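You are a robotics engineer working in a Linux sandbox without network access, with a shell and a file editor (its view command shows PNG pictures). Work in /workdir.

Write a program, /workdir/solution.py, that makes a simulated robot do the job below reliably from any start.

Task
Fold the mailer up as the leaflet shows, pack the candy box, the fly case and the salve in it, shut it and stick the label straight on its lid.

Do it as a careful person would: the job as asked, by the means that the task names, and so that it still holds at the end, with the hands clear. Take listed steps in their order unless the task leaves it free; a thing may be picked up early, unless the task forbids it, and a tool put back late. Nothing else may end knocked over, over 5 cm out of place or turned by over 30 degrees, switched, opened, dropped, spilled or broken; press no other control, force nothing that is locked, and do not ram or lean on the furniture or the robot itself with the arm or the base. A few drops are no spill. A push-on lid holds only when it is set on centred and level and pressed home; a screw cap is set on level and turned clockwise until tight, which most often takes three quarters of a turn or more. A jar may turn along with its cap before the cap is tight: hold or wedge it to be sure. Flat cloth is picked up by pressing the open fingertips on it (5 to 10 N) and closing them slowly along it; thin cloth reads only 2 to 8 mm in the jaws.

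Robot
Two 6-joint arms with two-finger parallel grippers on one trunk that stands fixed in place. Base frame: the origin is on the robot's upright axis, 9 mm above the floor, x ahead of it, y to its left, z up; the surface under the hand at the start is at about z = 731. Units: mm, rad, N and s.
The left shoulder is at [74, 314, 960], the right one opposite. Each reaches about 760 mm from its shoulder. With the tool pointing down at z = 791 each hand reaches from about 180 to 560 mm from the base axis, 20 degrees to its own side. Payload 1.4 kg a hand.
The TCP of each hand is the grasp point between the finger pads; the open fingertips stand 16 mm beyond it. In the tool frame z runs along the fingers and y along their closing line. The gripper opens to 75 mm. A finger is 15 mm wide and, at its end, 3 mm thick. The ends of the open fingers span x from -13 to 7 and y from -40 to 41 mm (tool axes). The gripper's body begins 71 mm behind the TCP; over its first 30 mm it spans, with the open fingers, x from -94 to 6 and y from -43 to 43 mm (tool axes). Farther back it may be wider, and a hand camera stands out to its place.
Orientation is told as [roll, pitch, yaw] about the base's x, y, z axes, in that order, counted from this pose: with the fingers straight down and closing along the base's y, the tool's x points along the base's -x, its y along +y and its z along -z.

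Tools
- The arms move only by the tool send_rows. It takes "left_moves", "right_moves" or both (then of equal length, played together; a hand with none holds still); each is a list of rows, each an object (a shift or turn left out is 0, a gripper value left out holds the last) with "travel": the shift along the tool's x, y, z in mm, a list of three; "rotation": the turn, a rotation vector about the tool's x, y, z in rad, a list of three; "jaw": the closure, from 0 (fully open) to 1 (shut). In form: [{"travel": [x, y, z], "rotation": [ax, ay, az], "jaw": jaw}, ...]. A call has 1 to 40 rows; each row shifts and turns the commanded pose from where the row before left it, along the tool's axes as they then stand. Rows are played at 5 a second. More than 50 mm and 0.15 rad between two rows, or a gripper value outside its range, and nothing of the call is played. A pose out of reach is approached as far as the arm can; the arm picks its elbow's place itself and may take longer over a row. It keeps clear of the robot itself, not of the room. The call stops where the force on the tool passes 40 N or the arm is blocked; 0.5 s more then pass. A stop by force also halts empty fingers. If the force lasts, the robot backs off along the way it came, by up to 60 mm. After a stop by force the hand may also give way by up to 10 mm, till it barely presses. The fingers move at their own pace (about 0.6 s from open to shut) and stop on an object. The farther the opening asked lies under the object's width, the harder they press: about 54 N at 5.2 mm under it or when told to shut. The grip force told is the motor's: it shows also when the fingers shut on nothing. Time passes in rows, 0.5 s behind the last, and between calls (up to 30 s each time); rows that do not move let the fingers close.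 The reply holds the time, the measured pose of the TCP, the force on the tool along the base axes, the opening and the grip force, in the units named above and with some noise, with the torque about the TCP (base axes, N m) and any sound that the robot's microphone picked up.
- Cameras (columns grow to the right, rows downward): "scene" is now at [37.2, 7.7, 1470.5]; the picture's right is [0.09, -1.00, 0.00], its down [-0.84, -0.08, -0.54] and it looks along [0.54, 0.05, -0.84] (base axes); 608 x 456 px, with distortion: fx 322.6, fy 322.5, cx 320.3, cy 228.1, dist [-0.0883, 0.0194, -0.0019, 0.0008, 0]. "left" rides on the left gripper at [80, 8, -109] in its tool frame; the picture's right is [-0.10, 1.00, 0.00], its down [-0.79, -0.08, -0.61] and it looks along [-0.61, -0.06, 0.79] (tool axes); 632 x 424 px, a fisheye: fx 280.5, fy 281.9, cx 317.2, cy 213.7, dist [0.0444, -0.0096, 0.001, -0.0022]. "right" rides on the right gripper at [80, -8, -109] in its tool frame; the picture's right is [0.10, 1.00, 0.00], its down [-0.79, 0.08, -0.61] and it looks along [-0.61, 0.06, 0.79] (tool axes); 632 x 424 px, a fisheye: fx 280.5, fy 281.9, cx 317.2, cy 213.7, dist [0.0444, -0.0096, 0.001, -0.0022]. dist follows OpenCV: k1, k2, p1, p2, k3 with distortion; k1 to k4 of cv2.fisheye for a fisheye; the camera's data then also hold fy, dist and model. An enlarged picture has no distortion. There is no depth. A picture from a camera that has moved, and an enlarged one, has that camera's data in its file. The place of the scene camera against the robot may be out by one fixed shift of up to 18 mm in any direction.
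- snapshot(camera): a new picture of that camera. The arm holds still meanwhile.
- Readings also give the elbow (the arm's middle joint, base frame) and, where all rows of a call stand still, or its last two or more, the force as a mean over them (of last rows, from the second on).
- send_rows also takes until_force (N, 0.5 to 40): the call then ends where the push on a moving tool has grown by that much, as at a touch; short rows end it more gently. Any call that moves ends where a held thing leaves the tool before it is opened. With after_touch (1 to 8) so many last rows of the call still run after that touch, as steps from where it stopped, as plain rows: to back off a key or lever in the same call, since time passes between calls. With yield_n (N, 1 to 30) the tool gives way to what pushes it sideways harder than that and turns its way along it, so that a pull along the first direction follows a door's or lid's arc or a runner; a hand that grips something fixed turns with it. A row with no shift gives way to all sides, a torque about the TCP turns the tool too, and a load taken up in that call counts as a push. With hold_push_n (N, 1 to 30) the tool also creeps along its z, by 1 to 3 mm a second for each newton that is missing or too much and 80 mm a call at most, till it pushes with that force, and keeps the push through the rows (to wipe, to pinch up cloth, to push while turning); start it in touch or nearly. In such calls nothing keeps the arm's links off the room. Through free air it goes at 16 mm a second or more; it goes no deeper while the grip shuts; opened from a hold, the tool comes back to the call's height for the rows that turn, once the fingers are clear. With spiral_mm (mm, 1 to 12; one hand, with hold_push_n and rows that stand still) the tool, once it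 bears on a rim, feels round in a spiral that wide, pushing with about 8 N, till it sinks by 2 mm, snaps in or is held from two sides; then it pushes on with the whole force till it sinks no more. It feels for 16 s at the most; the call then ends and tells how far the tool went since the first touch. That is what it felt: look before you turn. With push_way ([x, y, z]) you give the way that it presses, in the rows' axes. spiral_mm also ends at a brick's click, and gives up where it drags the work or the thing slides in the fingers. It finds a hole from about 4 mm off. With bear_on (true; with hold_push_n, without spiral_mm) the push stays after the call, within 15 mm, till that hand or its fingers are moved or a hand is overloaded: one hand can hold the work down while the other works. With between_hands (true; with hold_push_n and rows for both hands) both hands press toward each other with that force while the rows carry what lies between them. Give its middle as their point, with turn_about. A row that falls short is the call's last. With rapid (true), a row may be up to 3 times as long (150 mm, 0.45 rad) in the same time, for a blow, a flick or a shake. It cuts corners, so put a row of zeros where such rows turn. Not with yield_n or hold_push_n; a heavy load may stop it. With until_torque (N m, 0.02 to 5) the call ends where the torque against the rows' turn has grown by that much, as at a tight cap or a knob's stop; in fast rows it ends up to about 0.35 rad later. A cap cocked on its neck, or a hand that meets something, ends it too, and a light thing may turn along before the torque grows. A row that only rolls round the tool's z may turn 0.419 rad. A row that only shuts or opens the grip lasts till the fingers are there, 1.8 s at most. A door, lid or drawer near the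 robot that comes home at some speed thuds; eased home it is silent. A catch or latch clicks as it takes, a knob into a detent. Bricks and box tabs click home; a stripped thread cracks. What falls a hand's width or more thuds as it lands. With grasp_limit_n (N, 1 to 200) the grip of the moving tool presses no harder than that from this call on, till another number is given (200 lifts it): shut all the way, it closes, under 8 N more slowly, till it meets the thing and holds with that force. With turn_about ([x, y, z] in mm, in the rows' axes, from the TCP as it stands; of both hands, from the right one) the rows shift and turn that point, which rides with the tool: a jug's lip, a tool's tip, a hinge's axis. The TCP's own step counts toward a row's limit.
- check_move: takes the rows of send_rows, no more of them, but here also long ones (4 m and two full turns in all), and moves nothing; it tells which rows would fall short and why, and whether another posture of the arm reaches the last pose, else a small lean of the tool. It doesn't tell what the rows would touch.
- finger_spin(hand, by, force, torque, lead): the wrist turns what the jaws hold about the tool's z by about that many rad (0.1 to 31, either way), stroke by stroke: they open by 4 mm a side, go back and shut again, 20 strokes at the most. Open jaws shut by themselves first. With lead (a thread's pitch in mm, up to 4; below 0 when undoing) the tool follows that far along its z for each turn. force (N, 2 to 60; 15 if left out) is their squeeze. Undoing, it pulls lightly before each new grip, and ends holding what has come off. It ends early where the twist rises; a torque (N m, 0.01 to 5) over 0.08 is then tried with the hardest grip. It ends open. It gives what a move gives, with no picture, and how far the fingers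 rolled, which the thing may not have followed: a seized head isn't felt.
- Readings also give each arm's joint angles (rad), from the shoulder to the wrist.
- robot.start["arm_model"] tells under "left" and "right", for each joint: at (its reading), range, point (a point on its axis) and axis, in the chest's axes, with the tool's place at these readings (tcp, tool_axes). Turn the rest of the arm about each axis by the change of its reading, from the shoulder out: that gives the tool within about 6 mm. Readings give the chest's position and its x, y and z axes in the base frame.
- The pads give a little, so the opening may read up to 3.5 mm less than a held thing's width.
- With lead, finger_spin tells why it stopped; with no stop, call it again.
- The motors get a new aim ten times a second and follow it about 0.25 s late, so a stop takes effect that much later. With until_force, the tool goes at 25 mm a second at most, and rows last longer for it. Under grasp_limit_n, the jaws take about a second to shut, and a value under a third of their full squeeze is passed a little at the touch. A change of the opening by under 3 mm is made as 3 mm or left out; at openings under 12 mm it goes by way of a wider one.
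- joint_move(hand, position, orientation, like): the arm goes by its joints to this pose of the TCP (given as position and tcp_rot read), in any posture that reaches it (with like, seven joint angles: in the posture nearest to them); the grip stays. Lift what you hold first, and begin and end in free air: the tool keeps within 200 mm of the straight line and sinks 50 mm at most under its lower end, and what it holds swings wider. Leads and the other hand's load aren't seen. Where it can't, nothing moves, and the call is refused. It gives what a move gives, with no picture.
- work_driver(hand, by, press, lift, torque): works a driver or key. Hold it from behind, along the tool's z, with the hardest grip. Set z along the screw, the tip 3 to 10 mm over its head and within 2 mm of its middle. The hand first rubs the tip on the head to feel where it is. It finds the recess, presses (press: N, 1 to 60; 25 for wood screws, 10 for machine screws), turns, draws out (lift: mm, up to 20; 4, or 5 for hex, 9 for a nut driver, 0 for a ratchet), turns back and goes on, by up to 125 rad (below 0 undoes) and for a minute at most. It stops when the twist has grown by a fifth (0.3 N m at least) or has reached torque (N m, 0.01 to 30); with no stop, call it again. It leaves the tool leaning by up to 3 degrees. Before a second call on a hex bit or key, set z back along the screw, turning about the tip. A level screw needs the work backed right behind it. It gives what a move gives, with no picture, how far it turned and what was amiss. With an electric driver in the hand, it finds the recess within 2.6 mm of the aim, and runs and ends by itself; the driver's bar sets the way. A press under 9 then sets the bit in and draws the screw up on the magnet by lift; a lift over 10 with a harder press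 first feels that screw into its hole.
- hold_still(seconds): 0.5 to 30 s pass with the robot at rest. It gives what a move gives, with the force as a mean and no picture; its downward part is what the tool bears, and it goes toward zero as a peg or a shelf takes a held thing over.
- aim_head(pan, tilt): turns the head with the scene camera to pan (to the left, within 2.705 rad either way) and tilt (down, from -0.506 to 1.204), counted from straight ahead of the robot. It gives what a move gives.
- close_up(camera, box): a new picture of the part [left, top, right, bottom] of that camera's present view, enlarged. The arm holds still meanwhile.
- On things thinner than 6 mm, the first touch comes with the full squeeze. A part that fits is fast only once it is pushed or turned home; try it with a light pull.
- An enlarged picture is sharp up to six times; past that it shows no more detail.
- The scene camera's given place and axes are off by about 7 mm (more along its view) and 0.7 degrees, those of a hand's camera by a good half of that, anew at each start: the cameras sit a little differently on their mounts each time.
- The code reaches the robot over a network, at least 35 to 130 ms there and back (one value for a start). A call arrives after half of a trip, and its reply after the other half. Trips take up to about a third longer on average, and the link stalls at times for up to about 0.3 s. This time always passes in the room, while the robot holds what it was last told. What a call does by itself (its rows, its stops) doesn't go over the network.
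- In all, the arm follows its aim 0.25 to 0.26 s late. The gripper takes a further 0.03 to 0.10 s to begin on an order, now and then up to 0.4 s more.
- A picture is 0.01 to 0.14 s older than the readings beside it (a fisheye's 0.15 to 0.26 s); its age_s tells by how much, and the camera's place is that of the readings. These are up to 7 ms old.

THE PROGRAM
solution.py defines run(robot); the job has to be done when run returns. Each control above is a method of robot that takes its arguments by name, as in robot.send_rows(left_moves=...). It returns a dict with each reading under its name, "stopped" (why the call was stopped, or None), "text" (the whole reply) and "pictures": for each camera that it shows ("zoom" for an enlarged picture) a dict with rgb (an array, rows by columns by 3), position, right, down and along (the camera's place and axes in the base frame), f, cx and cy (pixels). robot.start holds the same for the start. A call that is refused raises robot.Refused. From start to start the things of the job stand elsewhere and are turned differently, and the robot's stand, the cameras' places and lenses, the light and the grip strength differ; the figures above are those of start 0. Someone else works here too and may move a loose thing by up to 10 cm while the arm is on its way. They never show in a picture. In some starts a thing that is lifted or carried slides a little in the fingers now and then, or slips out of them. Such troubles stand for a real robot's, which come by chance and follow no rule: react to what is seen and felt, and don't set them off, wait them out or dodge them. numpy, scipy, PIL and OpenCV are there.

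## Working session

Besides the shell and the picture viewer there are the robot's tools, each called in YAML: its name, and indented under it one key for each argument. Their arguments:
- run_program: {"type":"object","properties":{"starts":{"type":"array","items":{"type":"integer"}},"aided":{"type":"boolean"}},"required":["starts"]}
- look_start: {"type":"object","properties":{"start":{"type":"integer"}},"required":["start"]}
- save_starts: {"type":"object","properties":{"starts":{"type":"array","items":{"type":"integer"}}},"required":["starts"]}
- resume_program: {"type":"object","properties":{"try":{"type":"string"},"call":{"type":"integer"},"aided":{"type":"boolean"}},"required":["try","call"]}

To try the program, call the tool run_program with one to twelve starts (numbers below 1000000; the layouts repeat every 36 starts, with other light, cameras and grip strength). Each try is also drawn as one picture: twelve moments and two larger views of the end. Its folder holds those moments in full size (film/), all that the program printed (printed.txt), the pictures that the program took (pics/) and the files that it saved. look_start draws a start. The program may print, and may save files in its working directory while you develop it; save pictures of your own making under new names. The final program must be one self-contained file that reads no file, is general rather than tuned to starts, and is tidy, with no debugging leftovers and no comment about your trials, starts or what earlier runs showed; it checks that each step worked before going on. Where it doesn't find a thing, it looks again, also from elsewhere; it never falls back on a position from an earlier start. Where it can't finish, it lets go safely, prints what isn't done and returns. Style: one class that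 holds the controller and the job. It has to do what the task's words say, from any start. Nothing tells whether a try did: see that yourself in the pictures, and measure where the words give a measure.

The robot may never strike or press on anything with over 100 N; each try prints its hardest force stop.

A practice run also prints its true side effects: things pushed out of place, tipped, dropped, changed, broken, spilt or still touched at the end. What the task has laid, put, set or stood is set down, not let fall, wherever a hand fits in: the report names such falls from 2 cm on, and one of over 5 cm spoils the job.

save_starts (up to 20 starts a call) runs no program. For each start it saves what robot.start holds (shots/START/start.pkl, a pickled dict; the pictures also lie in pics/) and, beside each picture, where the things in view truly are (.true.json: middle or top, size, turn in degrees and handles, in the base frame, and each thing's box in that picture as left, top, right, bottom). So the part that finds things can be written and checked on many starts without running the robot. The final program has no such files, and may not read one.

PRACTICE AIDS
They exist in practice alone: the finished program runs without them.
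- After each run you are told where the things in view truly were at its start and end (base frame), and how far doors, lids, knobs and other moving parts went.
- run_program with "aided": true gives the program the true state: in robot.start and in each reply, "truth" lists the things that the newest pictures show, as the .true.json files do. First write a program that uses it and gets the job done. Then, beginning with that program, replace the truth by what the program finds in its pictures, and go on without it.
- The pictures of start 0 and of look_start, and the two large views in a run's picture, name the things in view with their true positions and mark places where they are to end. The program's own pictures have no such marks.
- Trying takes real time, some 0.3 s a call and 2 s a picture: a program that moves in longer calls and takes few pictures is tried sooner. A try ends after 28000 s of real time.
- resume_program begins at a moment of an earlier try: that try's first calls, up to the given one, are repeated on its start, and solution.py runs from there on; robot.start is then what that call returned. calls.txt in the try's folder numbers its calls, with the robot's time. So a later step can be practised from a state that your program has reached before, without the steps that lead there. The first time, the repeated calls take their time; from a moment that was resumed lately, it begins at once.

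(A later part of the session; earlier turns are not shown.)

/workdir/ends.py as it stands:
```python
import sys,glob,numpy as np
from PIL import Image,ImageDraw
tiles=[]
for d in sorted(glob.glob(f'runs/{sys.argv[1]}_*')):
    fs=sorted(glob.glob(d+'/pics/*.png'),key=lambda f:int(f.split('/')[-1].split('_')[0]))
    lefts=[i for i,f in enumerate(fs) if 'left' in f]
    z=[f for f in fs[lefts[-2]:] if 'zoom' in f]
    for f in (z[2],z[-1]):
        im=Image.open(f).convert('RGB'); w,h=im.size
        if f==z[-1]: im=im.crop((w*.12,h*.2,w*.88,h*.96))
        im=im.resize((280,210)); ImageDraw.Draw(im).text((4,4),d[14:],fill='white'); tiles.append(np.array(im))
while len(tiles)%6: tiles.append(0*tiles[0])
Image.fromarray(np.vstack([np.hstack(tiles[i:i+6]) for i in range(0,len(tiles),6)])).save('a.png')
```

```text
truly, at the end (base frame, mm): mailer middle [434.0, 46.0, 748.0], turned -86.0 degrees; label middle [435.0, 23.0, 806.0], turned -87.0 degrees; label feeder middle [514.0, -282.0, 784.0], turned -59.0 degrees; mailer left wall top middle [428.0, 136.0, 807.0], turned to 82.8 degrees (shut 90.0, open 0.0); mailer left front ear middle [399.0, 134.0, 776.0], turned to 89.4 degrees (shut 90.0, open 0.0); mailer left outer wall middle [428.0, 139.0, 778.0], turned to 89.6 degrees (shut 90.0, open 0.0); mailer left inner wall middle [429.0, 132.0, 779.0], turned to 96.4 degrees (shut 90.0, open 0.0); mailer left lid wing middle [430.0, 126.0, 783.0], turned to 96.4 degrees (shut 90.0, open 0.0); mailer front wall middle [382.0, 43.0, 777.0], turned to 89.3 degrees (shut 90.0, open 0.0); mailer tuck flap middle [385.0, 43.0, 776.0], turned to 88.0 degrees (shut 90.0, open 0.0); mailer lid middle [434.0, 46.0, 804.0], turned to 91.5 degrees (shut 90.0, open 0.0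)
truly, parts that move: mailer right back ear turns from 90 (shut) to 0 (open) degrees: 0 at the start, -34.2 to 155 on the way, 89.5 at the end; mailer right lid wing turns from 90 (shut) to 0 (open) degrees: 0 at the start, -14.1 to 159.2 on the way, 93.7 at the end; mailer right inner wall turns from 90 (shut) to 0 (open) degrees: -0 at the start, -0.1 to 127.9 on the way, 92.4 at the end; mailer right wall top turns from 90 (shut) to 0 (open) degrees: -0 at the start, -0 to 92 on the way, 86.9 at the end; mailer right outer wall turns from 90 (shut) to 0 (open) degrees: -0 at the start, -0 to 90.6 on the way, 89.5 at the end; mailer back wall turns from 90 (shut) to 0 (open) degrees: -0 at the start, -0.1 to 149.8 on the way, 91.2 at the end; mailer lid turns from 90 (shut) to 0 (open) degrees: -0 at the start, -5 to 91.5 on the way, 91.5 at the end; mailer right front ear turns from 90 (shut) to 0 (open) degrees: -0 at the start, -27 to 162.4 on the way, 89.4 at the end
The mailer is folded, packed, shut and labelled.

start 1446: the program ran to its end; ended at 1405 s after 915 calls; force stops 0; side effects: none; picture: runs/124_start1446/film.png
truly, at the start (base frame, mm): mailer middle [468.0, -123.0, 733.0], turned -98.0 degrees; candy box middle [623.0, 237.0, 740.0], turned -91.0 degrees; mailer inside top [472.0, -123.0, 735.0], turned -98.0 degrees; fly case middle [500.0, 245.0, 740.0], turned -75.0 degrees; salve middle [618.0, 113.0, 740.0], turned 170.0 degrees; label middle [567.0, -363.0, 807.0], turned -132.0 degrees; mailer right front ear middle [374.0, -223.0, 733.0], turned to -0.0 degrees (shut 90.0, open 0.0); mailer right outer wall middle [451.0, -244.0, 733.0], turned to -0.0 degrees (shut 90.0, open 0.0); mailer front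 wall middle [389.0, -111.0, 733.0], turned to 0.0 degrees (shut 90.0, open 0.0); mailer right wall top middle [446.0, -276.0, 733.0], turned to -0.0 degrees (shut 90.0, open 0.0); mailer right inner wall middle [441.0, -307.0, 733.0], turned to -0.0 degrees (shut 90.0, open 0.0); mailer right back ear middle [530.0, -245.0, 733.0], turned to 0.0 degrees (shut 90.0, open 0.0); mailer back wall middle [548.0, -134.0, 733.0], turned to -0.0 degrees (shut 90.0, open 0.0); mailer left front ear middle [406.0, 0.0, 733.0], turned to -0.0 degrees (shut 90.0, open 0.0); mailer left outer wall middle [485.0, -2.0, 733.0], turned to -0.0 degrees (shut 90.0, open 0.0); mailer right lid wing middle [611.0, -248.0, 733.0], turned to 0.0 degrees (shut 90.0, open 0.0)
truly, at the end (base frame, mm): mailer middle [450.0, 26.0, 733.0], turned -90.0 degrees; label middle [453.0, 2.0, 791.0], turned -91.0 degrees; mailer left wall top middle [450.0, 117.0, 791.0], turned to 84.1 degrees (shut 90.0, open 0.0); mailer left front ear middle [421.0, 117.0, 761.0], turned to 89.4 degrees (shut 90.0, open 0.0); mailer left outer wall middle [450.0, 120.0, 762.0], turned to 89.5 degrees (shut 90.0, open 0.0); mailer left inner wall middle [450.0, 113.0, 764.0], turned to 95.2 degrees (shut 90.0, open 0.0); mailer left lid wing middle [451.0, 107.0, 768.0], turned to 93.6 degrees (shut 90.0, open 0.0); label feeder middle [600.0, -394.0, 769.0], turned -132.0 degrees
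truly, parts that move: mailer right front ear turns from 90 (shut) to 0 (open) degrees: -0 at the start, -36.4 to 164 on the way, 89.4 at the end; mailer right outer wall turns from 90 (shut) to 0 (open) degrees: -0 at the start, -0 to 90.5 on the way, 89.5 at the end; mailer front wall turns from 90 (shut) to 0 (open) degrees: 0 at the start, 0 to 149 on the way, 89.3 at the end; mailer right wall top turns from 90 (shut) to 0 (open) degrees: -0 at the start, -0 to 93.6 on the way, 86.4 at the end; mailer right inner wall turns from 90 (shut) to 0 (open) degrees: -0 at the start, -0 to 133.2 on the way, 92.9 at the end; mailer right back ear turns from 90 (shut) to 0 (open) degrees: 0 at the start, -32.2 to 154.6 on the way, 89.5 at the end; mailer back wall turns from 90 (shut) to 0 (open) degrees: -0 at the start, -0.3 to 149.3 on the way, 91.2 at the end; mailer left front ear turns from 90 (shut) to 0 (open) degrees: -0 at the start, -36.4 to 155.1 on the way, 89.4 at the end
The mailer is folded, packed, shut and labelled.

start 1447: the program ran to its end; ended at 1406 s after 836 calls; force stops 0; side effects: none; picture: runs/124_start1447/film.png
truly, at the start (base frame, mm): mailer middle [339.0, 132.0, 739.0], turned -94.0 degrees; candy box middle [433.0, 466.0, 746.0], turned -62.0 degrees; mailer inside top [343.0, 132.0, 741.0], turned -94.0 degrees; fly case middle [376.0, 590.0, 746.0], turned -144.0 degrees; salve middle [272.0, 436.0, 746.0], turned 0.0 degrees; label middle [607.0, -137.0, 813.0], turned -65.0 degrees; mailer right front ear middle [253.0, 25.0, 739.0], turned to -0.0 degrees (shut 90.0, open 0.0); mailer right outer wall middle [331.0, 10.0, 739.0], turned to -0.0 degrees (shut 90.0, open 0.0); mailer right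 wall top middle [329.0, -22.0, 739.0], turned to -0.0 degrees (shut 90.0, open 0.0); mailer right inner wall middle [327.0, -54.0, 739.0], turned to 0.0 degrees (shut 90.0, open 0.0); mailer front wall middle [259.0, 137.0, 739.0], turned to 0.0 degrees (shut 90.0, open 0.0); mailer right back ear middle [411.0, 15.0, 739.0], turned to 0.0 degrees (shut 90.0, open 0.0); mailer back wall middle [419.0, 127.0, 739.0], turned to -0.0 degrees (shut 90.0, open 0.0); mailer left inner wall middle [351.0, 318.0, 739.0], turned to -0.0 degrees (shut 90.0, open 0.0); mailer left wall top middle [349.0, 287.0, 739.0], turned to -0.0 degrees (shut 90.0, open 0.0); mailer right lid wing middle [492.0, 19.0, 739.0], turned to 0.0 degrees (shut 90.0, open 0.0)
truly, at the end (base frame, mm): mailer middle [416.0, 44.0, 739.0], turned -87.0 degrees; label middle [416.0, 22.0, 797.0], turned -87.0 degrees; mailer left wall top middle [411.0, 134.0, 798.0], turned to 85.2 degrees (shut 90.0, open 0.0); mailer left front ear middle [382.0, 132.0, 767.0], turned to 89.4 degrees (shut 90.0, open 0.0); mailer left outer wall middle [411.0, 137.0, 769.0], turned to 89.5 degrees (shut 90.0, open 0.0); mailer left inner wall middle [411.0, 130.0, 770.0], turned to 94.1 degrees (shut 90.0, open 0.0); mailer left lid wing middle [413.0, 123.0, 774.0], turned to 95.8 degrees (shut 90.0, open 0.0); mailer leaflet middle [576.0, 588.0, 870.0], turned -76.0 degrees; mailer right wall top middle [421.0, -46.0, 797.0], turned to 87.8 degrees (shut 90.0, open 0.0); mailer right front ear middle [392.0, -48.0, 767.0], turned to 89.4 degrees (shut 90.0, open 0.0); mailer front wall middle [364.0, 41.0, 768.0], turned to 89.3 degrees (shut 90.0, open 0.0); mailer tuck flap middle [367.0, 41.0, 767.0],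 turned to 88.1 degrees (shut 90.0, open 0.0)
truly, parts that move: mailer right front ear turns from 90 (shut) to 0 (open) degrees: -0 at the start, -26.8 to 163 on the way, 89.4 at the end; mailer right outer wall turns from 90 (shut) to 0 (open) degrees: -0 at the start, -0 to 90.5 on the way, 89.5 at the end; mailer right wall top turns from 90 (shut) to 0 (open) degrees: -0 at the start, -0.8 to 93.6 on the way, 87.8 at the end; mailer right inner wall turns from 90 (shut) to 0 (open) degrees: 0 at the start, 0 to 135.5 on the way, 91.5 at the end; mailer front wall turns from 90 (shut) to 0 (open) degrees: 0 at the start, 0 to 146 on the way, 89.3 at the end; mailer right back ear turns from 90 (shut) to 0 (open) degrees: 0 at the start, -39.1 to 149.7 on the way, 89.5 at the end; mailer back wall turns from 90 (shut) to 0 (open) degrees: -0 at the start, -0.1 to 151 on the way, 91.2 at the end; mailer left inner wall turns from 90 (shut) to 0 (open) degrees: -0 at the start, -0 to 138.7 on the way, 94.1 at the end
The mailer is folded, packed, shut and labelled.

start 1448: the program ran to its end; ended at 1430 s after 850 calls; force stops 0; side effects: none; picture: runs/124_start1448/film.png
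truly, at the start (base frame, mm): mailer middle [342.0, 111.0, 751.0], turned -113.0 degrees; candy box middle [226.0, 449.0, 758.0], turned -177.0 degrees; mailer inside top [346.0, 109.0, 753.0], turned -113.0 degrees; fly case middle [357.0, 449.0, 758.0], turned 23.0 degrees; salve middle [232.0, 308.0, 758.0], turned -109.0 degrees; label middle [431.0, -226.0, 825.0], turned -121.0 degrees; mailer right outer wall middle [294.0, -1.0, 751.0], turned to -0.0 degrees (shut 90.0, open 0.0); mailer right front ear middle [225.0, 39.0, 751.0], turned to -0.0 degrees (shut 90.0, open 0.0); mailer right wall top middle [281.0, -31.0, 751.0], turned to -0.0 degrees (shut 90.0, open 0.0); mailer right inner wall middle [268.0, -60.0, 751.0], turned to -0.0 degrees (shut 90.0, open 0.0); mailer right back ear middle [370.0, -24.0, 751.0], turned to 0.0 degrees (shut 90.0, open 0.0); mailer front wall middle [269.0, 143.0, 751.0], turned to 0.0 degrees (shut 90.0, open 0.0); mailer left front ear middle [315.0, 246.0, 751.0], turned to -0.0 degrees (shut 90.0, open 0.0); mailer left inner wall middle [417.0, 282.0, 751.0], turned to -0.0 degrees (shut 90.0, open 0.0); mailer back wall middle [416.0, 79.0, 751.0], turned to -0.0 degrees (shut 90.0, open 0.0); mailer left wall top middle [404.0, 253.0, 751.0], turned to -0.0 degrees (shut 90.0, open 0.0)
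truly, at the end (base frame, mm): mailer middle [432.0, 47.0, 751.0], turned -91.0 degrees; label middle [431.0, 26.0, 809.0], turned -91.0 degrees; label feeder middle [470.0, -250.0, 787.0], turned -121.0 degrees; mailer leaflet middle [564.0, 507.0, 883.0], turned -82.0 degrees; mailer left wall top middle [434.0, 137.0, 810.0], turned to 79.4 degrees (shut 90.0, open 0.0); mailer left front ear middle [405.0, 137.0, 779.0], turned to 89.5 degrees (shut 90.0, open 0.0); mailer left outer wall middle [434.0, 140.0, 781.0], turned to 89.6 degrees (shut 90.0, open 0.0); mailer left inner wall middle [434.0, 133.0, 783.0], turned to 99.8 degrees (shut 90.0, open 0.0); mailer left lid wing middle [435.0, 126.0, 786.0], turned to 97.8 degrees (shut 90.0, open 0.0); mailer front wall middle [380.0, 48.0, 780.0], turned to 89.3 degrees (shut 90.0, open 0.0); mailer tuck flap middle [383.0, 48.0, 779.0], turned to 88.1 degrees (shut 90.0, open 0.0); mailer lid middle [433.0, 47.0, 807.0], turned to 91.5 degrees (shut 90.0, open 0.0); mailer right wall top middle [430.0, -44.0, 810.0], turned to 86.3 degrees (shut 90.0, open 0.0); mailer right front ear middle [401.0, -43.0, 779.0], turned to 89.4 degrees (shut 90.0, open 0.0)
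truly, parts that move: mailer right outer wall turns from 90 (shut) to 0 (open) degrees: -0 at the start, -0 to 90.5 on the way, 89.5 at the end; mailer right front ear turns from 90 (shut) to 0 (open) degrees: -0 at the start, -27.9 to 160.3 on the way, 89.4 at the end; mailer right wall top turns from 90 (shut) to 0 (open) degrees: -0 at the start, -0 to 92.6 on the way, 86.3 at the end; mailer right inner wall turns from 90 (shut) to 0 (open) degrees: -0 at the start, -0 to 132.9 on the way, 93 at the end; mailer right back ear turns from 90 (shut) to 0 (open) degrees: 0 at the start, -36.7 to 151.2 on the way, 89.5 at the end; mailer front wall turns from 90 (shut) to 0 (open) degrees: 0 at the start, 0 to 146.9 on the way, 89.3 at the end; mailer left front ear turns from 90 (shut) to 0 (open) degrees: -0 at the start, -27.9 to 155 on the way, 89.5 at the end; mailer left inner wall turns from 90 (shut) to 0 (open) degrees: -0 at the start, -0 to 137.4 on the way, 99.8 at the end
The mailer is folded, packed, shut and labelled.

start 1449: the program ran to its end; ended at 1293 s after 794 calls; force stops 0; side effects: none; picture: runs/124_start1449/film.png
truly, at the start (base frame, mm): mailer middle [466.0, -45.0, 742.0], turned -86.0 degrees; candy box middle [498.0, 421.0, 749.0], turned 57.0 degrees; mailer inside top [470.0, -44.0, 743.0], turned -86.0 degrees; fly case middle [532.0, 279.0, 749.0], turned 175.0 degrees; salve middle [419.0, 302.0, 749.0], turned 92.0 degrees; label middle [478.0, -323.0, 815.0], turned -120.0 degrees; mailer front wall middle [386.0, -50.0, 742.0], turned to 0.0 degrees (shut 90.0, open 0.0); mailer right front ear middle [395.0, -162.0, 742.0], turned to -0.0 degrees (shut 90.0, open 0.0); mailer left front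 ear middle [380.0, 62.0, 742.0], turned to -0.0 degrees (shut 90.0, open 0.0); mailer right outer wall middle [474.0, -167.0, 742.0], turned to -0.0 degrees (shut 90.0, open 0.0); mailer left outer wall middle [458.0, 78.0, 742.0], turned to -0.0 degrees (shut 90.0, open 0.0); mailer right wall top middle [477.0, -199.0, 742.0], turned to -0.0 degrees (shut 90.0, open 0.0); mailer left wall top middle [456.0, 110.0, 742.0], turned to -0.0 degrees (shut 90.0, open 0.0); mailer right inner wall middle [479.0, -230.0, 742.0], turned to -0.0 degrees (shut 90.0, open 0.0); mailer left inner wall middle [454.0, 141.0, 742.0], turned to -0.0 degrees (shut 90.0, open 0.0); mailer back wall middle [547.0, -39.0, 742.0], turned to -0.0 degrees (shut 90.0, open 0.0)
truly, at the end (base frame, mm): mailer middle [424.0, 54.0, 742.0], turned -93.0 degrees; label middle [425.0, 34.0, 799.0], turned -93.0 degrees; label feeder middle [517.0, -345.0, 778.0], turned -120.0 degrees; mailer left wall top middle [428.0, 144.0, 800.0], turned to 85.2 degrees (shut 90.0, open 0.0); mailer left front ear middle [399.0, 145.0, 769.0], turned to 89.4 degrees (shut 90.0, open 0.0); mailer left outer wall middle [428.0, 147.0, 771.0], turned to 89.5 degrees (shut 90.0, open 0.0); mailer left inner wall middle [428.0, 140.0, 772.0], turned to 94.1 degrees (shut 90.0, open 0.0); mailer left lid wing middle [429.0, 133.0, 776.0], turned to 96.5 degrees (shut 90.0, open 0.0); mailer front wall middle [372.0, 56.0, 770.0], turned to 89.3 degrees (shut 90.0, open 0.0); mailer tuck flap middle [375.0, 56.0, 769.0], turned to 88.1 degrees (shut 90.0, open 0.0); mailer lid middle [425.0, 54.0, 797.0], turned to 91.5 degrees (shut 90.0, open 0.0); mailer right wall top middle [420.0, -36.0, 800.0], turned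 to 87.4 degrees (shut 90.0, open 0.0)
truly, parts that move: mailer front wall turns from 90 (shut) to 0 (open) degrees: 0 at the start, 0 to 148.8 on the way, 89.3 at the end; mailer right front ear turns from 90 (shut) to 0 (open) degrees: -0 at the start, -35.4 to 161.5 on the way, 89.4 at the end; mailer left front ear turns from 90 (shut) to 0 (open) degrees: -0 at the start, -35.4 to 155.3 on the way, 89.4 at the end; mailer right outer wall turns from 90 (shut) to 0 (open) degrees: -0 at the start, -0 to 90.5 on the way, 89.5 at the end; mailer left outer wall turns from 90 (shut) to 0 (open) degrees: -0 at the start, -0 to 90.5 on the way, 89.5 at the end; mailer right wall top turns from 90 (shut) to 0 (open) degrees: -0 at the start, -0.6 to 94.3 on the way, 87.4 at the end; mailer left wall top turns from 90 (shut) to 0 (open) degrees: -0 at the start, -1.5 to 94.1 on the way, 85.2 at the end; mailer right inner wall turns from 90 (shut) to 0 (open) degrees: -0 at the start, -0 to 137.5 on the way, 91.9 at the end
The mailer is folded, packed, shut and labelled.

start 1462: the program ran to its end; ended at 1516 s after 918 calls; force stops 0; side effects: none; picture: runs/124_start1462/film.png
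truly, at the start (base frame, mm): mailer middle [411.0, 75.0, 733.0], turned 114.0 degrees; candy box middle [479.0, 310.0, 740.0], turned 88.0 degrees; mailer inside top [408.0, 73.0, 735.0], turned 114.0 degrees; fly case middle [453.0, 425.0, 740.0], turned -22.0 degrees; salve middle [304.0, 334.0, 740.0], turned 101.0 degrees; label middle [275.0, -318.0, 807.0], turned -79.0 degrees; label feeder middle [319.0, -309.0, 769.0], turned -79.0 degrees; mailer right inner wall middle [337.0, 245.0, 733.0], turned to -0.0 degrees (shut 90.0, open 0.0); mailer right wall top middle [349.0, 217.0, 733.0], turned to -0.0 degrees (shut 90.0, open 0.0); mailer right outer wall middle [362.0, 187.0, 733.0], turned to -0.0 degrees (shut 90.0, open 0.0); mailer right front ear middle [439.0, 209.0, 733.0], turned to -0.0 degrees (shut 90.0, open 0.0); mailer right back ear middle [294.0, 146.0, 733.0], turned to 0.0 degrees (shut 90.0, open 0.0); mailer leaflet middle [623.0, 395.0, 864.0], turned -92.0 degrees; mailer front wall middle [485.0, 107.0, 733.0], turned to 0.0 degrees (shut 90.0, open 0.0); mailer right lid wing middle [224.0, 105.0, 733.0], turned to 0.0 degrees (shut 90.0, open 0.0); mailer back wall middle [337.0, 42.0, 733.0], turned to -0.0 degrees (shut 90.0, open 0.0)
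truly, at the end (base frame, mm): mailer middle [428.0, 80.0, 733.0], turned -88.0 degrees; label middle [431.0, 59.0, 791.0], turned -89.0 degrees; label feeder middle [319.0, -309.0, 769.0], turned -80.0 degrees; mailer left wall top middle [425.0, 170.0, 792.0], turned to 84.5 degrees (shut 90.0, open 0.0); mailer left front ear middle [395.0, 169.0, 761.0], turned to 89.4 degrees (shut 90.0, open 0.0); mailer left outer wall middle [425.0, 173.0, 763.0], turned to 89.5 degrees (shut 90.0, open 0.0); mailer left inner wall middle [425.0, 166.0, 764.0], turned to 94.8 degrees (shut 90.0, open 0.0); mailer left lid wing middle [426.0, 160.0, 768.0], turned to 96.1 degrees (shut 90.0, open 0.0); mailer leaflet middle [623.0, 395.0, 864.0], turned -92.0 degrees; mailer front wall middle [377.0, 78.0, 762.0], turned to 89.3 degrees (shut 90.0, open 0.0); mailer tuck flap middle [380.0, 78.0, 761.0], turned to 88.1 degrees (shut 90.0, open 0.0); mailer lid middle [429.0, 80.0, 789.0], turned to 91.5 degrees (shut 90.0, open 0.0)
truly, parts that move: mailer right inner wall turns from 90 (shut) to 0 (open) degrees: -0 at the start, -0 to 137 on the way, 92 at the end; mailer right wall top turns from 90 (shut) to 0 (open) degrees: -0 at the start, -0 to 93.3 on the way, 87.3 at the end; mailer right outer wall turns from 90 (shut) to 0 (open) degrees: -0 at the start, -0 to 90.5 on the way, 89.5 at the end; mailer right front ear turns from 90 (shut) to 0 (open) degrees: -0 at the start, -27.9 to 162.7 on the way, 89.4 at the end; mailer right back ear turns from 90 (shut) to 0 (open) degrees: 0 at the start, -34 to 153 on the way, 89.5 at the end; mailer front wall turns from 90 (shut) to 0 (open) degrees: 0 at the start, 0 to 146.9 on the way, 89.3 at the end; mailer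 right lid wing turns from 90 (shut) to 0 (open) degrees: 0 at the start, -12.9 to 165.2 on the way, 96.6 at the end; mailer back wall turns from 90 (shut) to 0 (open) degrees: -0 at the start, -0.1 to 149.8 on the way, 91.2 at the end
The mailer is folded, packed, shut and labelled.
```

```bash
cd /workdir && python3 ends.py 124; md5sum solution.py
```

```text
3046d804f4aded2faa00746b0dba3837  solution.py
```

View /workdir/a.png

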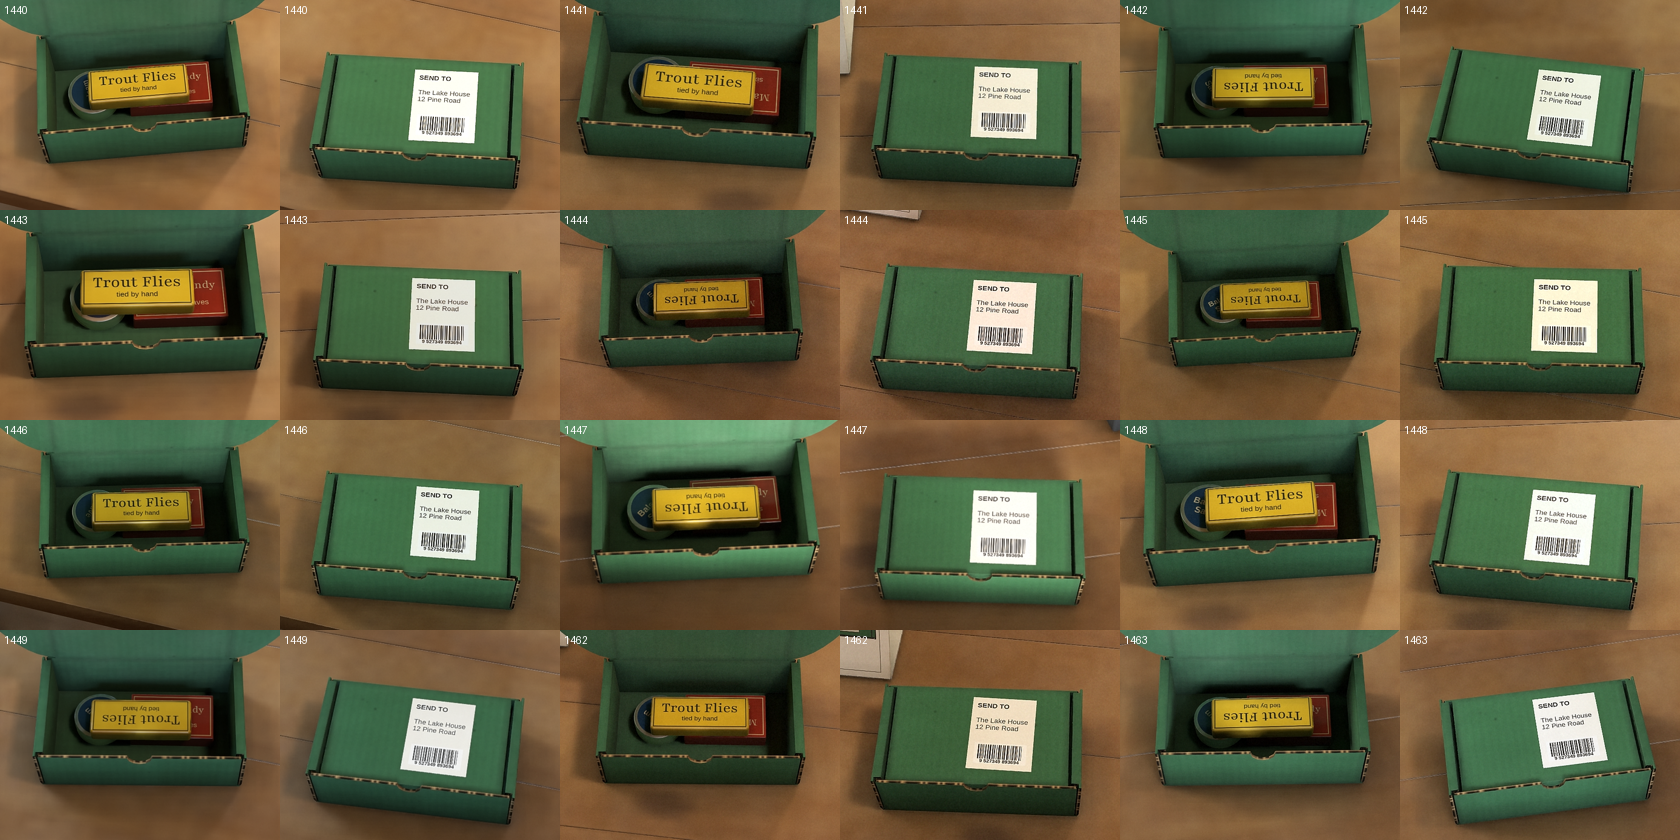

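run_program:
  starts: [1450,1451,1452,1453,1454,1455,1456,1457,1458,1459,1460,1461]

```text
start 1450: the program ran to its end; ended at 1475 s after 892 calls; force stops 0; side effects: none; picture: runs/125_start1450/film.png
truly, at the start (base frame, mm): mailer middle [273.0, -8.0, 749.0], turned -99.0 degrees; candy box middle [415.0, 274.0, 756.0], turned -145.0 degrees; mailer inside top [277.0, -8.0, 751.0], turned -99.0 degrees; fly case middle [414.0, 445.0, 756.0], turned 19.0 degrees; salve middle [239.0, 427.0, 756.0], turned 33.0 degrees; label middle [474.0, -291.0, 823.0], turned -68.0 degrees; mailer left inner wall middle [301.0, 176.0, 749.0], turned to -0.0 degrees (shut 90.0, open 0.0); mailer back wall middle [352.0, -20.0, 749.0], turned to -0.0 degrees (shut 90.0, open 0.0); mailer front wall middle [193.0, 4.0, 749.0], turned to 0.0 degrees (shut 90.0, open 0.0); mailer right outer wall middle [254.0, -129.0, 749.0], turned to -0.0 degrees (shut 90.0, open 0.0); mailer left wall top middle [296.0, 145.0, 749.0], turned to -0.0 degrees (shut 90.0, open 0.0); mailer right back ear middle [334.0, -131.0, 749.0], turned to 0.0 degrees (shut 90.0, open 0.0); mailer right front ear middle [177.0, -107.0, 749.0], turned to -0.0 degrees (shut 90.0, open 0.0); mailer right wall top middle [249.0, -161.0, 749.0], turned to -0.0 degrees (shut 90.0, open 0.0); mailer left outer wall middle [291.0, 113.0, 749.0], turned to -0.0 degrees (shut 90.0, open 0.0); mailer lid middle [430.0, -32.0, 749.0], turned to -0.0 degrees (shut 90.0, open 0.0)
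truly, at the end (base frame, mm): mailer middle [428.0, 35.0, 749.0], turned -87.0 degrees; label middle [430.0, 13.0, 807.0], turned -87.0 degrees; mailer leaflet middle [585.0, 424.0, 881.0], turned -88.0 degrees; label feeder middle [517.0, -274.0, 785.0], turned -68.0 degrees; mailer left wall top middle [423.0, 125.0, 808.0], turned to 80.5 degrees (shut 90.0, open 0.0); mailer left front ear middle [393.0, 123.0, 777.0], turned to 89.4 degrees (shut 90.0, open 0.0); mailer left outer wall middle [422.0, 128.0, 779.0], turned to 89.6 degrees (shut 90.0, open 0.0); mailer left inner wall middle [423.0, 121.0, 780.0], turned to 98.7 degrees (shut 90.0, open 0.0); mailer left lid wing middle [424.0, 114.0, 784.0], turned to 97.4 degrees (shut 90.0, open 0.0); mailer right wall top middle [434.0, -56.0, 808.0], turned to 87.7 degrees (shut 90.0, open 0.0); mailer right front ear middle [404.0, -57.0, 777.0], turned to 89.4 degrees (shut 90.0, open 0.0); mailer front wall middle [376.0, 31.0, 778.0], turned to 89.3 degrees (shut 90.0, open 0.0); mailer tuck flap middle [379.0, 32.0, 777.0], turned to 88.0 degrees (shut 90.0, open 0.0); mailer lid middle [429.0, 35.0, 805.0], turned to 91.5 degrees (shut 90.0, open 0.0); mailer right outer wall middle [434.0, -59.0, 779.0], turned to 89.5 degrees (shut 90.0, open 0.0)
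truly, parts that move: mailer left inner wall turns from 90 (shut) to 0 (open) degrees: -0 at the start, -0 to 138.7 on the way, 98.7 at the end; mailer back wall turns from 90 (shut) to 0 (open) degrees: -0 at the start, -0.1 to 149.3 on the way, 91.2 at the end; mailer front wall turns from 90 (shut) to 0 (open) degrees: 0 at the start, 0 to 145.9 on the way, 89.3 at the end; mailer right outer wall turns from 90 (shut) to 0 (open) degrees: -0 at the start, -0 to 90.5 on the way, 89.5 at the end; mailer left wall top turns from 90 (shut) to 0 (open) degrees: -0 at the start, -1.9 to 95.3 on the way, 80.5 at the end; mailer right back ear turns from 90 (shut) to 0 (open) degrees: 0 at the start, -32.1 to 151.2 on the way, 89.5 at the end; mailer right front ear turns from 90 (shut) to 0 (open) degrees: -0 at the start, -26.5 to 163.3 on the way, 89.4 at the end; mailer right wall top turns from 90 (shut) to 0 (open) degrees: -0 at the start, -0 to 93.2 on the way, 87.7 at the end
The mailer is folded, packed, shut and labelled.

start 1451: the program ran to its end; ended at 1402 s after 843 calls; force stops 0; side effects: none; picture: runs/125_start1451/film.png
truly, at the start (base frame, mm): mailer middle [480.0, -120.0, 742.0], turned -83.0 degrees; candy box middle [409.0, 145.0, 749.0], turned -107.0 degrees; mailer inside top [484.0, -120.0, 744.0], turned -83.0 degrees; fly case middle [465.0, 305.0, 749.0], turned 105.0 degrees; salve middle [382.0, 256.0, 749.0], turned 66.0 degrees; label middle [627.0, -377.0, 816.0], turned -49.0 degrees; mailer front wall middle [400.0, -131.0, 742.0], turned to -0.0 degrees (shut 90.0, open 0.0); mailer right front ear middle [416.0, -242.0, 742.0], turned to -0.0 degrees (shut 90.0, open 0.0); mailer left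 front ear middle [387.0, -19.0, 742.0], turned to -0.0 degrees (shut 90.0, open 0.0); mailer right outer wall middle [496.0, -242.0, 742.0], turned to -0.0 degrees (shut 90.0, open 0.0); mailer right wall top middle [500.0, -274.0, 742.0], turned to -0.0 degrees (shut 90.0, open 0.0); mailer left inner wall middle [456.0, 64.0, 742.0], turned to -0.0 degrees (shut 90.0, open 0.0); mailer right inner wall middle [504.0, -305.0, 742.0], turned to 0.0 degrees (shut 90.0, open 0.0); mailer left outer wall middle [464.0, 1.0, 742.0], turned to -0.0 degrees (shut 90.0, open 0.0); mailer left wall top middle [460.0, 33.0, 742.0], turned to -0.0 degrees (shut 90.0, open 0.0); mailer back wall middle [560.0, -110.0, 742.0], turned to -0.0 degrees (shut 90.0, open 0.0)
truly, at the end (base frame, mm): mailer middle [466.0, 32.0, 742.0], turned -83.0 degrees; label middle [469.0, 10.0, 800.0], turned -83.0 degrees; mailer left wall top middle [456.0, 122.0, 801.0], turned to 82.4 degrees (shut 90.0, open 0.0); mailer left front ear middle [427.0, 118.0, 770.0], turned to 89.5 degrees (shut 90.0, open 0.0); mailer left outer wall middle [455.0, 125.0, 771.0], turned to 89.6 degrees (shut 90.0, open 0.0); mailer left inner wall middle [456.0, 118.0, 773.0], turned to 96.8 degrees (shut 90.0, open 0.0); mailer left lid wing middle [458.0, 113.0, 777.0], turned to 92.5 degrees (shut 90.0, open 0.0)
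truly, parts that move: mailer front wall turns from 90 (shut) to 0 (open) degrees: -0 at the start, -0 to 153 on the way, 89.3 at the end; mailer right front ear turns from 90 (shut) to 0 (open) degrees: -0 at the start, -51.8 to 164.5 on the way, 89.4 at the end; mailer left front ear turns from 90 (shut) to 0 (open) degrees: -0 at the start, -51.8 to 172 on the way, 89.5 at the end; mailer right outer wall turns from 90 (shut) to 0 (open) degrees: -0 at the start, -0 to 90.5 on the way, 89.5 at the end; mailer right wall top turns from 90 (shut) to 0 (open) degrees: -0 at the start, -0 to 93.9 on the way, 86.8 at the end; mailer left inner wall turns from 90 (shut) to 0 (open) degrees: -0 at the start, -0 to 136.6 on the way, 96.8 at the end; mailer right inner wall turns from 90 (shut) to 0 (open) degrees: 0 at the start, 0 to 135.6 on the way, 92.5 at the end; mailer left outer wall turns from 90 (shut) to 0 (open) degrees: -0 at the start, -0 to 90.5 on the way, 89.6 at the end
The mailer is folded, packed, shut and labelled.

start 1452: the program ran to its end; ended at 1479 s after 911 calls; force stops 0; side effects: none; picture: runs/125_start1452/film.png
truly, at the start (base frame, mm): mailer middle [359.0, -144.0, 747.0], turned 32.0 degrees; candy box middle [579.0, 344.0, 754.0], turned 101.0 degrees; mailer inside top [356.0, -140.0, 748.0], turned 32.0 degrees; fly case middle [452.0, 378.0, 754.0], turned 75.0 degrees; salve middle [391.0, 224.0, 754.0], turned 124.0 degrees; label middle [237.0, -380.0, 821.0], turned -90.0 degrees; mailer right lid wing middle [361.0, 47.0, 747.0], turned to 0.0 degrees (shut 90.0, open 0.0); mailer back wall middle [316.0, -75.0, 747.0], turned to -0.0 degrees (shut 90.0, open 0.0); mailer left back ear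 middle [221.0, -137.0, 747.0], turned to 0.0 degrees (shut 90.0, open 0.0); mailer left lid wing middle [186.0, -63.0, 747.0], turned to 0.0 degrees (shut 90.0, open 0.0); mailer lid middle [274.0, -9.0, 747.0], turned to -0.0 degrees (shut 90.0, open 0.0); mailer tuck flap middle [234.0, 55.0, 747.0], turned to -0.0 degrees (shut 90.0, open 0.0); mailer left outer wall middle [255.0, -209.0, 747.0], turned to -0.0 degrees (shut 90.0, open 0.0); mailer left wall top middle [228.0, -226.0, 747.0], turned to -0.0 degrees (shut 90.0, open 0.0); mailer right back ear middle [412.0, -17.0, 747.0], turned to 0.0 degrees (shut 90.0, open 0.0); mailer left inner wall middle [201.0, -243.0, 747.0], turned to -0.0 degrees (shut 90.0, open 0.0)
truly, at the end (base frame, mm): mailer middle [452.0, 37.0, 747.0], turned -88.0 degrees; label middle [458.0, 13.0, 804.0], turned -89.0 degrees; label feeder middle [282.0, -379.0, 783.0], turned -90.0 degrees; mailer left wall top middle [450.0, 127.0, 805.0], turned to 83.9 degrees (shut 90.0, open 0.0); mailer left front ear middle [420.0, 126.0, 775.0], turned to 89.4 degrees (shut 90.0, open 0.0); mailer left outer wall middle [450.0, 130.0, 776.0], turned to 89.5 degrees (shut 90.0, open 0.0); mailer left inner wall middle [450.0, 123.0, 777.0], turned to 95.4 degrees (shut 90.0, open 0.0); mailer left lid wing middle [451.0, 118.0, 781.0], turned to 93.4 degrees (shut 90.0, open 0.0); mailer right wall top middle [455.0, -53.0, 805.0], turned to 88.9 degrees (shut 90.0, open 0.0); mailer right front ear middle [426.0, -54.0, 775.0], turned to 89.4 degrees (shut 90.0, open 0.0)
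truly, parts that move: mailer right lid wing turns from 90 (shut) to 0 (open) degrees: 0 at the start, -11.8 to 160.8 on the way, 94.2 at the end; mailer back wall turns from 90 (shut) to 0 (open) degrees: -0 at the start, -0.1 to 151.4 on the way, 91.2 at the end; mailer left back ear turns from 90 (shut) to 0 (open) degrees: 0 at the start, -19.1 to 152.8 on the way, 89.5 at the end; mailer left lid wing turns from 90 (shut) to 0 (open) degrees: 0 at the start, -1.2 to 159 on the way, 93.4 at the end; mailer lid turns from 90 (shut) to 0 (open) degrees: -0 at the start, -4.7 to 91.5 on the way, 91.5 at the end; mailer tuck flap turns from 90 (shut) to 0 (open) degrees: -0 at the start, -0.2 to 123 on the way, 88.1 at the end; mailer left outer wall turns from 90 (shut) to 0 (open) degrees: -0 at the start, -0 to 90.5 on the way, 89.5 at the end; mailer left wall top turns from 90 (shut) to 0 (open) degrees: -0 at the start, -2.4 to 93.7 on the way, 83.9 at the end
The mailer is folded, packed, shut and labelled.

start 1453: the program ran to its end; ended at 1388 s after 829 calls; force stops 0; side effects: none; picture: runs/125_start1453/film.png
truly, at the start (base frame, mm): mailer middle [385.0, 66.0, 740.0], turned -61.0 degrees; candy box middle [485.0, 464.0, 747.0], turned -112.0 degrees; mailer inside top [388.0, 68.0, 741.0], turned -61.0 degrees; fly case middle [376.0, 481.0, 747.0], turned -34.0 degrees; salve middle [328.0, 357.0, 747.0], turned 35.0 degrees; label middle [622.0, -206.0, 814.0], turned -53.0 degrees; mailer front wall middle [315.0, 27.0, 740.0], turned to 0.0 degrees (shut 90.0, open 0.0); mailer left front ear middle [261.0, 126.0, 740.0], turned to -0.0 degrees (shut 90.0, open 0.0); mailer right front ear middle [371.0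, -70.0, 740.0], turned to -0.0 degrees (shut 90.0, open 0.0); mailer left outer wall middle [325.0, 173.0, 740.0], turned to -0.0 degrees (shut 90.0, open 0.0); mailer right outer wall middle [445.0, -41.0, 740.0], turned to -0.0 degrees (shut 90.0, open 0.0); mailer left wall top middle [309.0, 201.0, 740.0], turned to -0.0 degrees (shut 90.0, open 0.0); mailer left inner wall middle [294.0, 229.0, 740.0], turned to -0.0 degrees (shut 90.0, open 0.0); mailer back wall middle [455.0, 106.0, 740.0], turned to -0.0 degrees (shut 90.0, open 0.0); mailer right wall top middle [460.0, -69.0, 740.0], turned to -0.0 degrees (shut 90.0, open 0.0); mailer left back ear middle [399.0, 203.0, 740.0], turned to 0.0 degrees (shut 90.0, open 0.0)
truly, at the end (base frame, mm): mailer middle [424.0, 33.0, 740.0], turned -90.0 degrees; label middle [426.0, 11.0, 798.0], turned -91.0 degrees; mailer left wall top middle [425.0, 123.0, 798.0], turned to 86.6 degrees (shut 90.0, open 0.0); mailer left front ear middle [395.0, 123.0, 768.0], turned to 89.4 degrees (shut 90.0, open 0.0); mailer left outer wall middle [425.0, 126.0, 769.0], turned to 89.5 degrees (shut 90.0, open 0.0); mailer left inner wall middle [425.0, 119.0, 770.0], turned to 92.7 degrees (shut 90.0, open 0.0); mailer left lid wing middle [426.0, 113.0, 775.0], turned to 94.5 degrees (shut 90.0, open 0.0); mailer right wall top middle [423.0, -57.0, 798.0], turned to 86.8 degrees (shut 90.0, open 0.0); mailer right front ear middle [394.0, -57.0, 768.0], turned to 89.4 degrees (shut 90.0, open 0.0); mailer right outer wall middle [423.0, -61.0, 769.0], turned to 89.5 degrees (shut 90.0, open 0.0)
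truly, parts that move: mailer front wall turns from 90 (shut) to 0 (open) degrees: 0 at the start, 0 to 146.8 on the way, 89.3 at the end; mailer left front ear turns from 90 (shut) to 0 (open) degrees: -0 at the start, -27.9 to 156.9 on the way, 89.4 at the end; mailer right front ear turns from 90 (shut) to 0 (open) degrees: -0 at the start, -27.9 to 164.5 on the way, 89.4 at the end; mailer left outer wall turns from 90 (shut) to 0 (open) degrees: -0 at the start, -0 to 90.5 on the way, 89.5 at the end; mailer right outer wall turns from 90 (shut) to 0 (open) degrees: -0 at the start, -0 to 90.5 on the way, 89.5 at the end; mailer left wall top turns from 90 (shut) to 0 (open) degrees: -0 at the start, -2.5 to 94.3 on the way, 86.6 at the end; mailer left inner wall turns from 90 (shut) to 0 (open) degrees: -0 at the start, -0 to 138.4 on the way, 92.7 at the end; mailer back wall turns from 90 (shut) to 0 (open) degrees: -0 at the start, -0.1 to 150.1 on the way, 91.2 at the end
The mailer is folded, packed, shut and labelled.

start 1454: the program ran to its end; ended at 1350 s after 836 calls; force stops 0; side effects: none; picture: runs/125_start1454/film.png
truly, at the start (base frame, mm): mailer middle [369.0, -6.0, 733.0], turned -67.0 degrees; candy box middle [472.0, 299.0, 740.0], turned 94.0 degrees; mailer inside top [373.0, -4.0, 735.0], turned -67.0 degrees; fly case middle [440.0, 457.0, 740.0], turned 1.0 degrees; salve middle [303.0, 353.0, 740.0], turned 158.0 degrees; label middle [549.0, -284.0, 807.0], turned -101.0 degrees; mailer left inner wall middle [297.0, 166.0, 733.0], turned to -0.0 degrees (shut 90.0, open 0.0); mailer left wall top middle [309.0, 137.0, 733.0], turned to -0.0 degrees (shut 90.0, open 0.0); mailer left outer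 wall middle [322.0, 107.0, 733.0], turned to -0.0 degrees (shut 90.0, open 0.0); mailer left back ear middle [398.0, 128.0, 733.0], turned to 0.0 degrees (shut 90.0, open 0.0); mailer left lid wing middle [476.0, 151.0, 733.0], turned to 0.0 degrees (shut 90.0, open 0.0); mailer left front ear middle [253.0, 67.0, 733.0], turned to -0.0 degrees (shut 90.0, open 0.0); mailer back wall middle [443.0, 25.0, 733.0], turned to -0.0 degrees (shut 90.0, open 0.0); mailer lid middle [516.0, 56.0, 733.0], turned to -0.0 degrees (shut 90.0, open 0.0); mailer front wall middle [295.0, -37.0, 733.0], turned to 0.0 degrees (shut 90.0, open 0.0); mailer right front ear middle [340.0, -140.0, 733.0], turned to -0.0 degrees (shut 90.0, open 0.0)
truly, at the end (base frame, mm): mailer middle [445.0, 48.0, 733.0], turned -89.0 degrees; label middle [445.0, 28.0, 791.0], turned -89.0 degrees; mailer left wall top middle [443.0, 138.0, 792.0], turned to 81.8 degrees (shut 90.0, open 0.0); mailer left front ear middle [414.0, 137.0, 761.0], turned to 89.4 degrees (shut 90.0, open 0.0); mailer left outer wall middle [443.0, 141.0, 763.0], turned to 89.6 degrees (shut 90.0, open 0.0); mailer left inner wall middle [443.0, 134.0, 764.0], turned to 97.4 degrees (shut 90.0, open 0.0); mailer left lid wing middle [444.0, 127.0, 768.0], turned to 98.0 degrees (shut 90.0, open 0.0); mailer leaflet middle [629.0, 468.0, 865.0], turned -82.0 degrees; label feeder middle [593.0, -293.0, 769.0], turned -101.0 degrees
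truly, parts that move: mailer left inner wall turns from 90 (shut) to 0 (open) degrees: -0 at the start, -0 to 136.7 on the way, 97.4 at the end; mailer left wall top turns from 90 (shut) to 0 (open) degrees: -0 at the start, -1.4 to 93 on the way, 81.8 at the end; mailer left outer wall turns from 90 (shut) to 0 (open) degrees: -0 at the start, -0 to 90.5 on the way, 89.6 at the end; mailer left back ear turns from 90 (shut) to 0 (open) degrees: 0 at the start, -15.9 to 153.3 on the way, 89.5 at the end; mailer left lid wing turns from 90 (shut) to 0 (open) degrees: 0 at the start, -1.4 to 166.9 on the way, 98 at the end; mailer left front ear turns from 90 (shut) to 0 (open) degrees: -0 at the start, -37.9 to 156.6 on the way, 89.4 at the end; mailer back wall turns from 90 (shut) to 0 (open) degrees: -0 at the start, -0.1 to 150.1 on the way, 91.2 at the end; mailer lid turns from 90 (shut) to 0 (open) degrees: -0 at the start, -4 to 91.5 on the way, 91.5 at the end
The mailer is folded, packed, shut and labelled.

start 1455: the program ran to its end; ended at 1355 s after 831 calls; force stops 1, the hardest at 40 N; side effects: none; picture: runs/125_start1455/film.png
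truly, at the start (base frame, mm): mailer middle [463.0, 20.0, 748.0], turned -108.0 degrees; candy box middle [434.0, 415.0, 755.0], turned 169.0 degrees; mailer inside top [467.0, 19.0, 750.0], turned -108.0 degrees; fly case middle [387.0, 235.0, 755.0], turned 173.0 degrees; salve middle [477.0, 297.0, 755.0], turned 90.0 degrees; label middle [585.0, -271.0, 822.0], turned -93.0 degrees; mailer right front ear middle [353.0, -63.0, 748.0], turned to -0.0 degrees (shut 90.0, open 0.0); mailer right wall top middle [416.0, -128.0, 748.0], turned to -0.0 degrees (shut 90.0, open 0.0); mailer right outer wall middle [425.0, -97.0, 748.0], turned to -0.0 degrees (shut 90.0, open 0.0); mailer right inner wall middle [406.0, -157.0, 748.0], turned to -0.0 degrees (shut 90.0, open 0.0); mailer front wall middle [386.0, 44.0, 748.0], turned to 0.0 degrees (shut 90.0, open 0.0); mailer left front ear middle [422.0, 151.0, 748.0], turned to -0.0 degrees (shut 90.0, open 0.0); mailer right back ear middle [504.0, -111.0, 748.0], turned to 0.0 degrees (shut 90.0, open 0.0); mailer back wall middle [540.0, -5.0, 748.0], turned to -0.0 degrees (shut 90.0, open 0.0); mailer left outer wall middle [500.0, 137.0, 748.0], turned to -0.0 degrees (shut 90.0, open 0.0); mailer left wall top middle [510.0, 167.0, 748.0], turned to -0.0 degrees (shut 90.0, open 0.0)
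truly, at the end (base frame, mm): mailer middle [444.0, 46.0, 748.0], turned -91.0 degrees; label middle [449.0, 26.0, 806.0], turned -91.0 degrees; mailer left wall top middle [446.0, 136.0, 806.0], turned to 85.8 degrees (shut 90.0, open 0.0); mailer left front ear middle [417.0, 137.0, 776.0], turned to 89.4 degrees (shut 90.0, open 0.0); mailer left outer wall middle [447.0, 140.0, 777.0], turned to 89.5 degrees (shut 90.0, open 0.0); mailer left inner wall middle [446.0, 133.0, 778.0], turned to 93.4 degrees (shut 90.0, open 0.0); mailer left lid wing middle [447.0, 126.0, 783.0], turned to 94.9 degrees (shut 90.0, open 0.0); mailer front wall middle [393.0, 47.0, 777.0], turned to 89.3 degrees (shut 90.0, open 0.0); mailer tuck flap middle [396.0, 47.0, 776.0], turned to 88.0 degrees (shut 90.0, open 0.0)
truly, parts that move: mailer right front ear turns from 90 (shut) to 0 (open) degrees: -0 at the start, -27.9 to 163.8 on the way, 89.4 at the end; mailer right wall top turns from 90 (shut) to 0 (open) degrees: -0 at the start, -0 to 94.6 on the way, 87.8 at the end; mailer right outer wall turns from 90 (shut) to 0 (open) degrees: -0 at the start, -0 to 90.5 on the way, 89.5 at the end; mailer right inner wall turns from 90 (shut) to 0 (open) degrees: -0 at the start, -0.1 to 133.7 on the way, 91.5 at the end; mailer front wall turns from 90 (shut) to 0 (open) degrees: 0 at the start, 0 to 146.9 on the way, 89.3 at the end; mailer left front ear turns from 90 (shut) to 0 (open) degrees: -0 at the start, -27.9 to 152.6 on the way, 89.4 at the end; mailer right back ear turns from 90 (shut) to 0 (open) degrees: 0 at the start, -35.9 to 153.8 on the way, 89.5 at the end; mailer back wall turns from 90 (shut) to 0 (open) degrees: -0 at the start, -0.1 to 150.2 on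 the way, 91.2 at the end
The mailer is folded, packed, shut and labelled.

start 1456: the program ran to its end; ended at 1489 s after 873 calls; force stops 0; side effects: none; picture: runs/125_start1456/film.png
truly, at the start (base frame, mm): mailer middle [433.0, -141.0, 733.0], turned -69.0 degrees; candy box middle [424.0, 178.0, 740.0], turned 118.0 degrees; mailer inside top [437.0, -140.0, 735.0], turned -69.0 degrees; fly case middle [552.0, 206.0, 740.0], turned 54.0 degrees; salve middle [535.0, 342.0, 740.0], turned 81.0 degrees; label middle [438.0, -424.0, 807.0], turned -90.0 degrees; mailer left front ear middle [319.0, -64.0, 733.0], turned to -0.0 degrees (shut 90.0, open 0.0); mailer front wall middle [358.0, -169.0, 733.0], turned to 0.0 degrees (shut 90.0, open 0.0); mailer left outer wall middle [390.0, -26.0, 733.0], turned to -0.0 degrees (shut 90.0, open 0.0); mailer left wall top middle [378.0, 4.0, 733.0], turned to -0.0 degrees (shut 90.0, open 0.0); mailer left inner wall middle [367.0, 33.0, 733.0], turned to -0.0 degrees (shut 90.0, open 0.0); mailer right front ear middle [399.0, -274.0, 733.0], turned to -0.0 degrees (shut 90.0, open 0.0); mailer left back ear middle [467.0, -8.0, 733.0], turned to 0.0 degrees (shut 90.0, open 0.0); mailer back wall middle [508.0, -112.0, 733.0], turned to -0.0 degrees (shut 90.0, open 0.0); mailer right outer wall middle [476.0, -256.0, 733.0], turned to -0.0 degrees (shut 90.0, open 0.0); mailer right wall top middle [488.0, -286.0, 733.0], turned to -0.0 degrees (shut 90.0, open 0.0)
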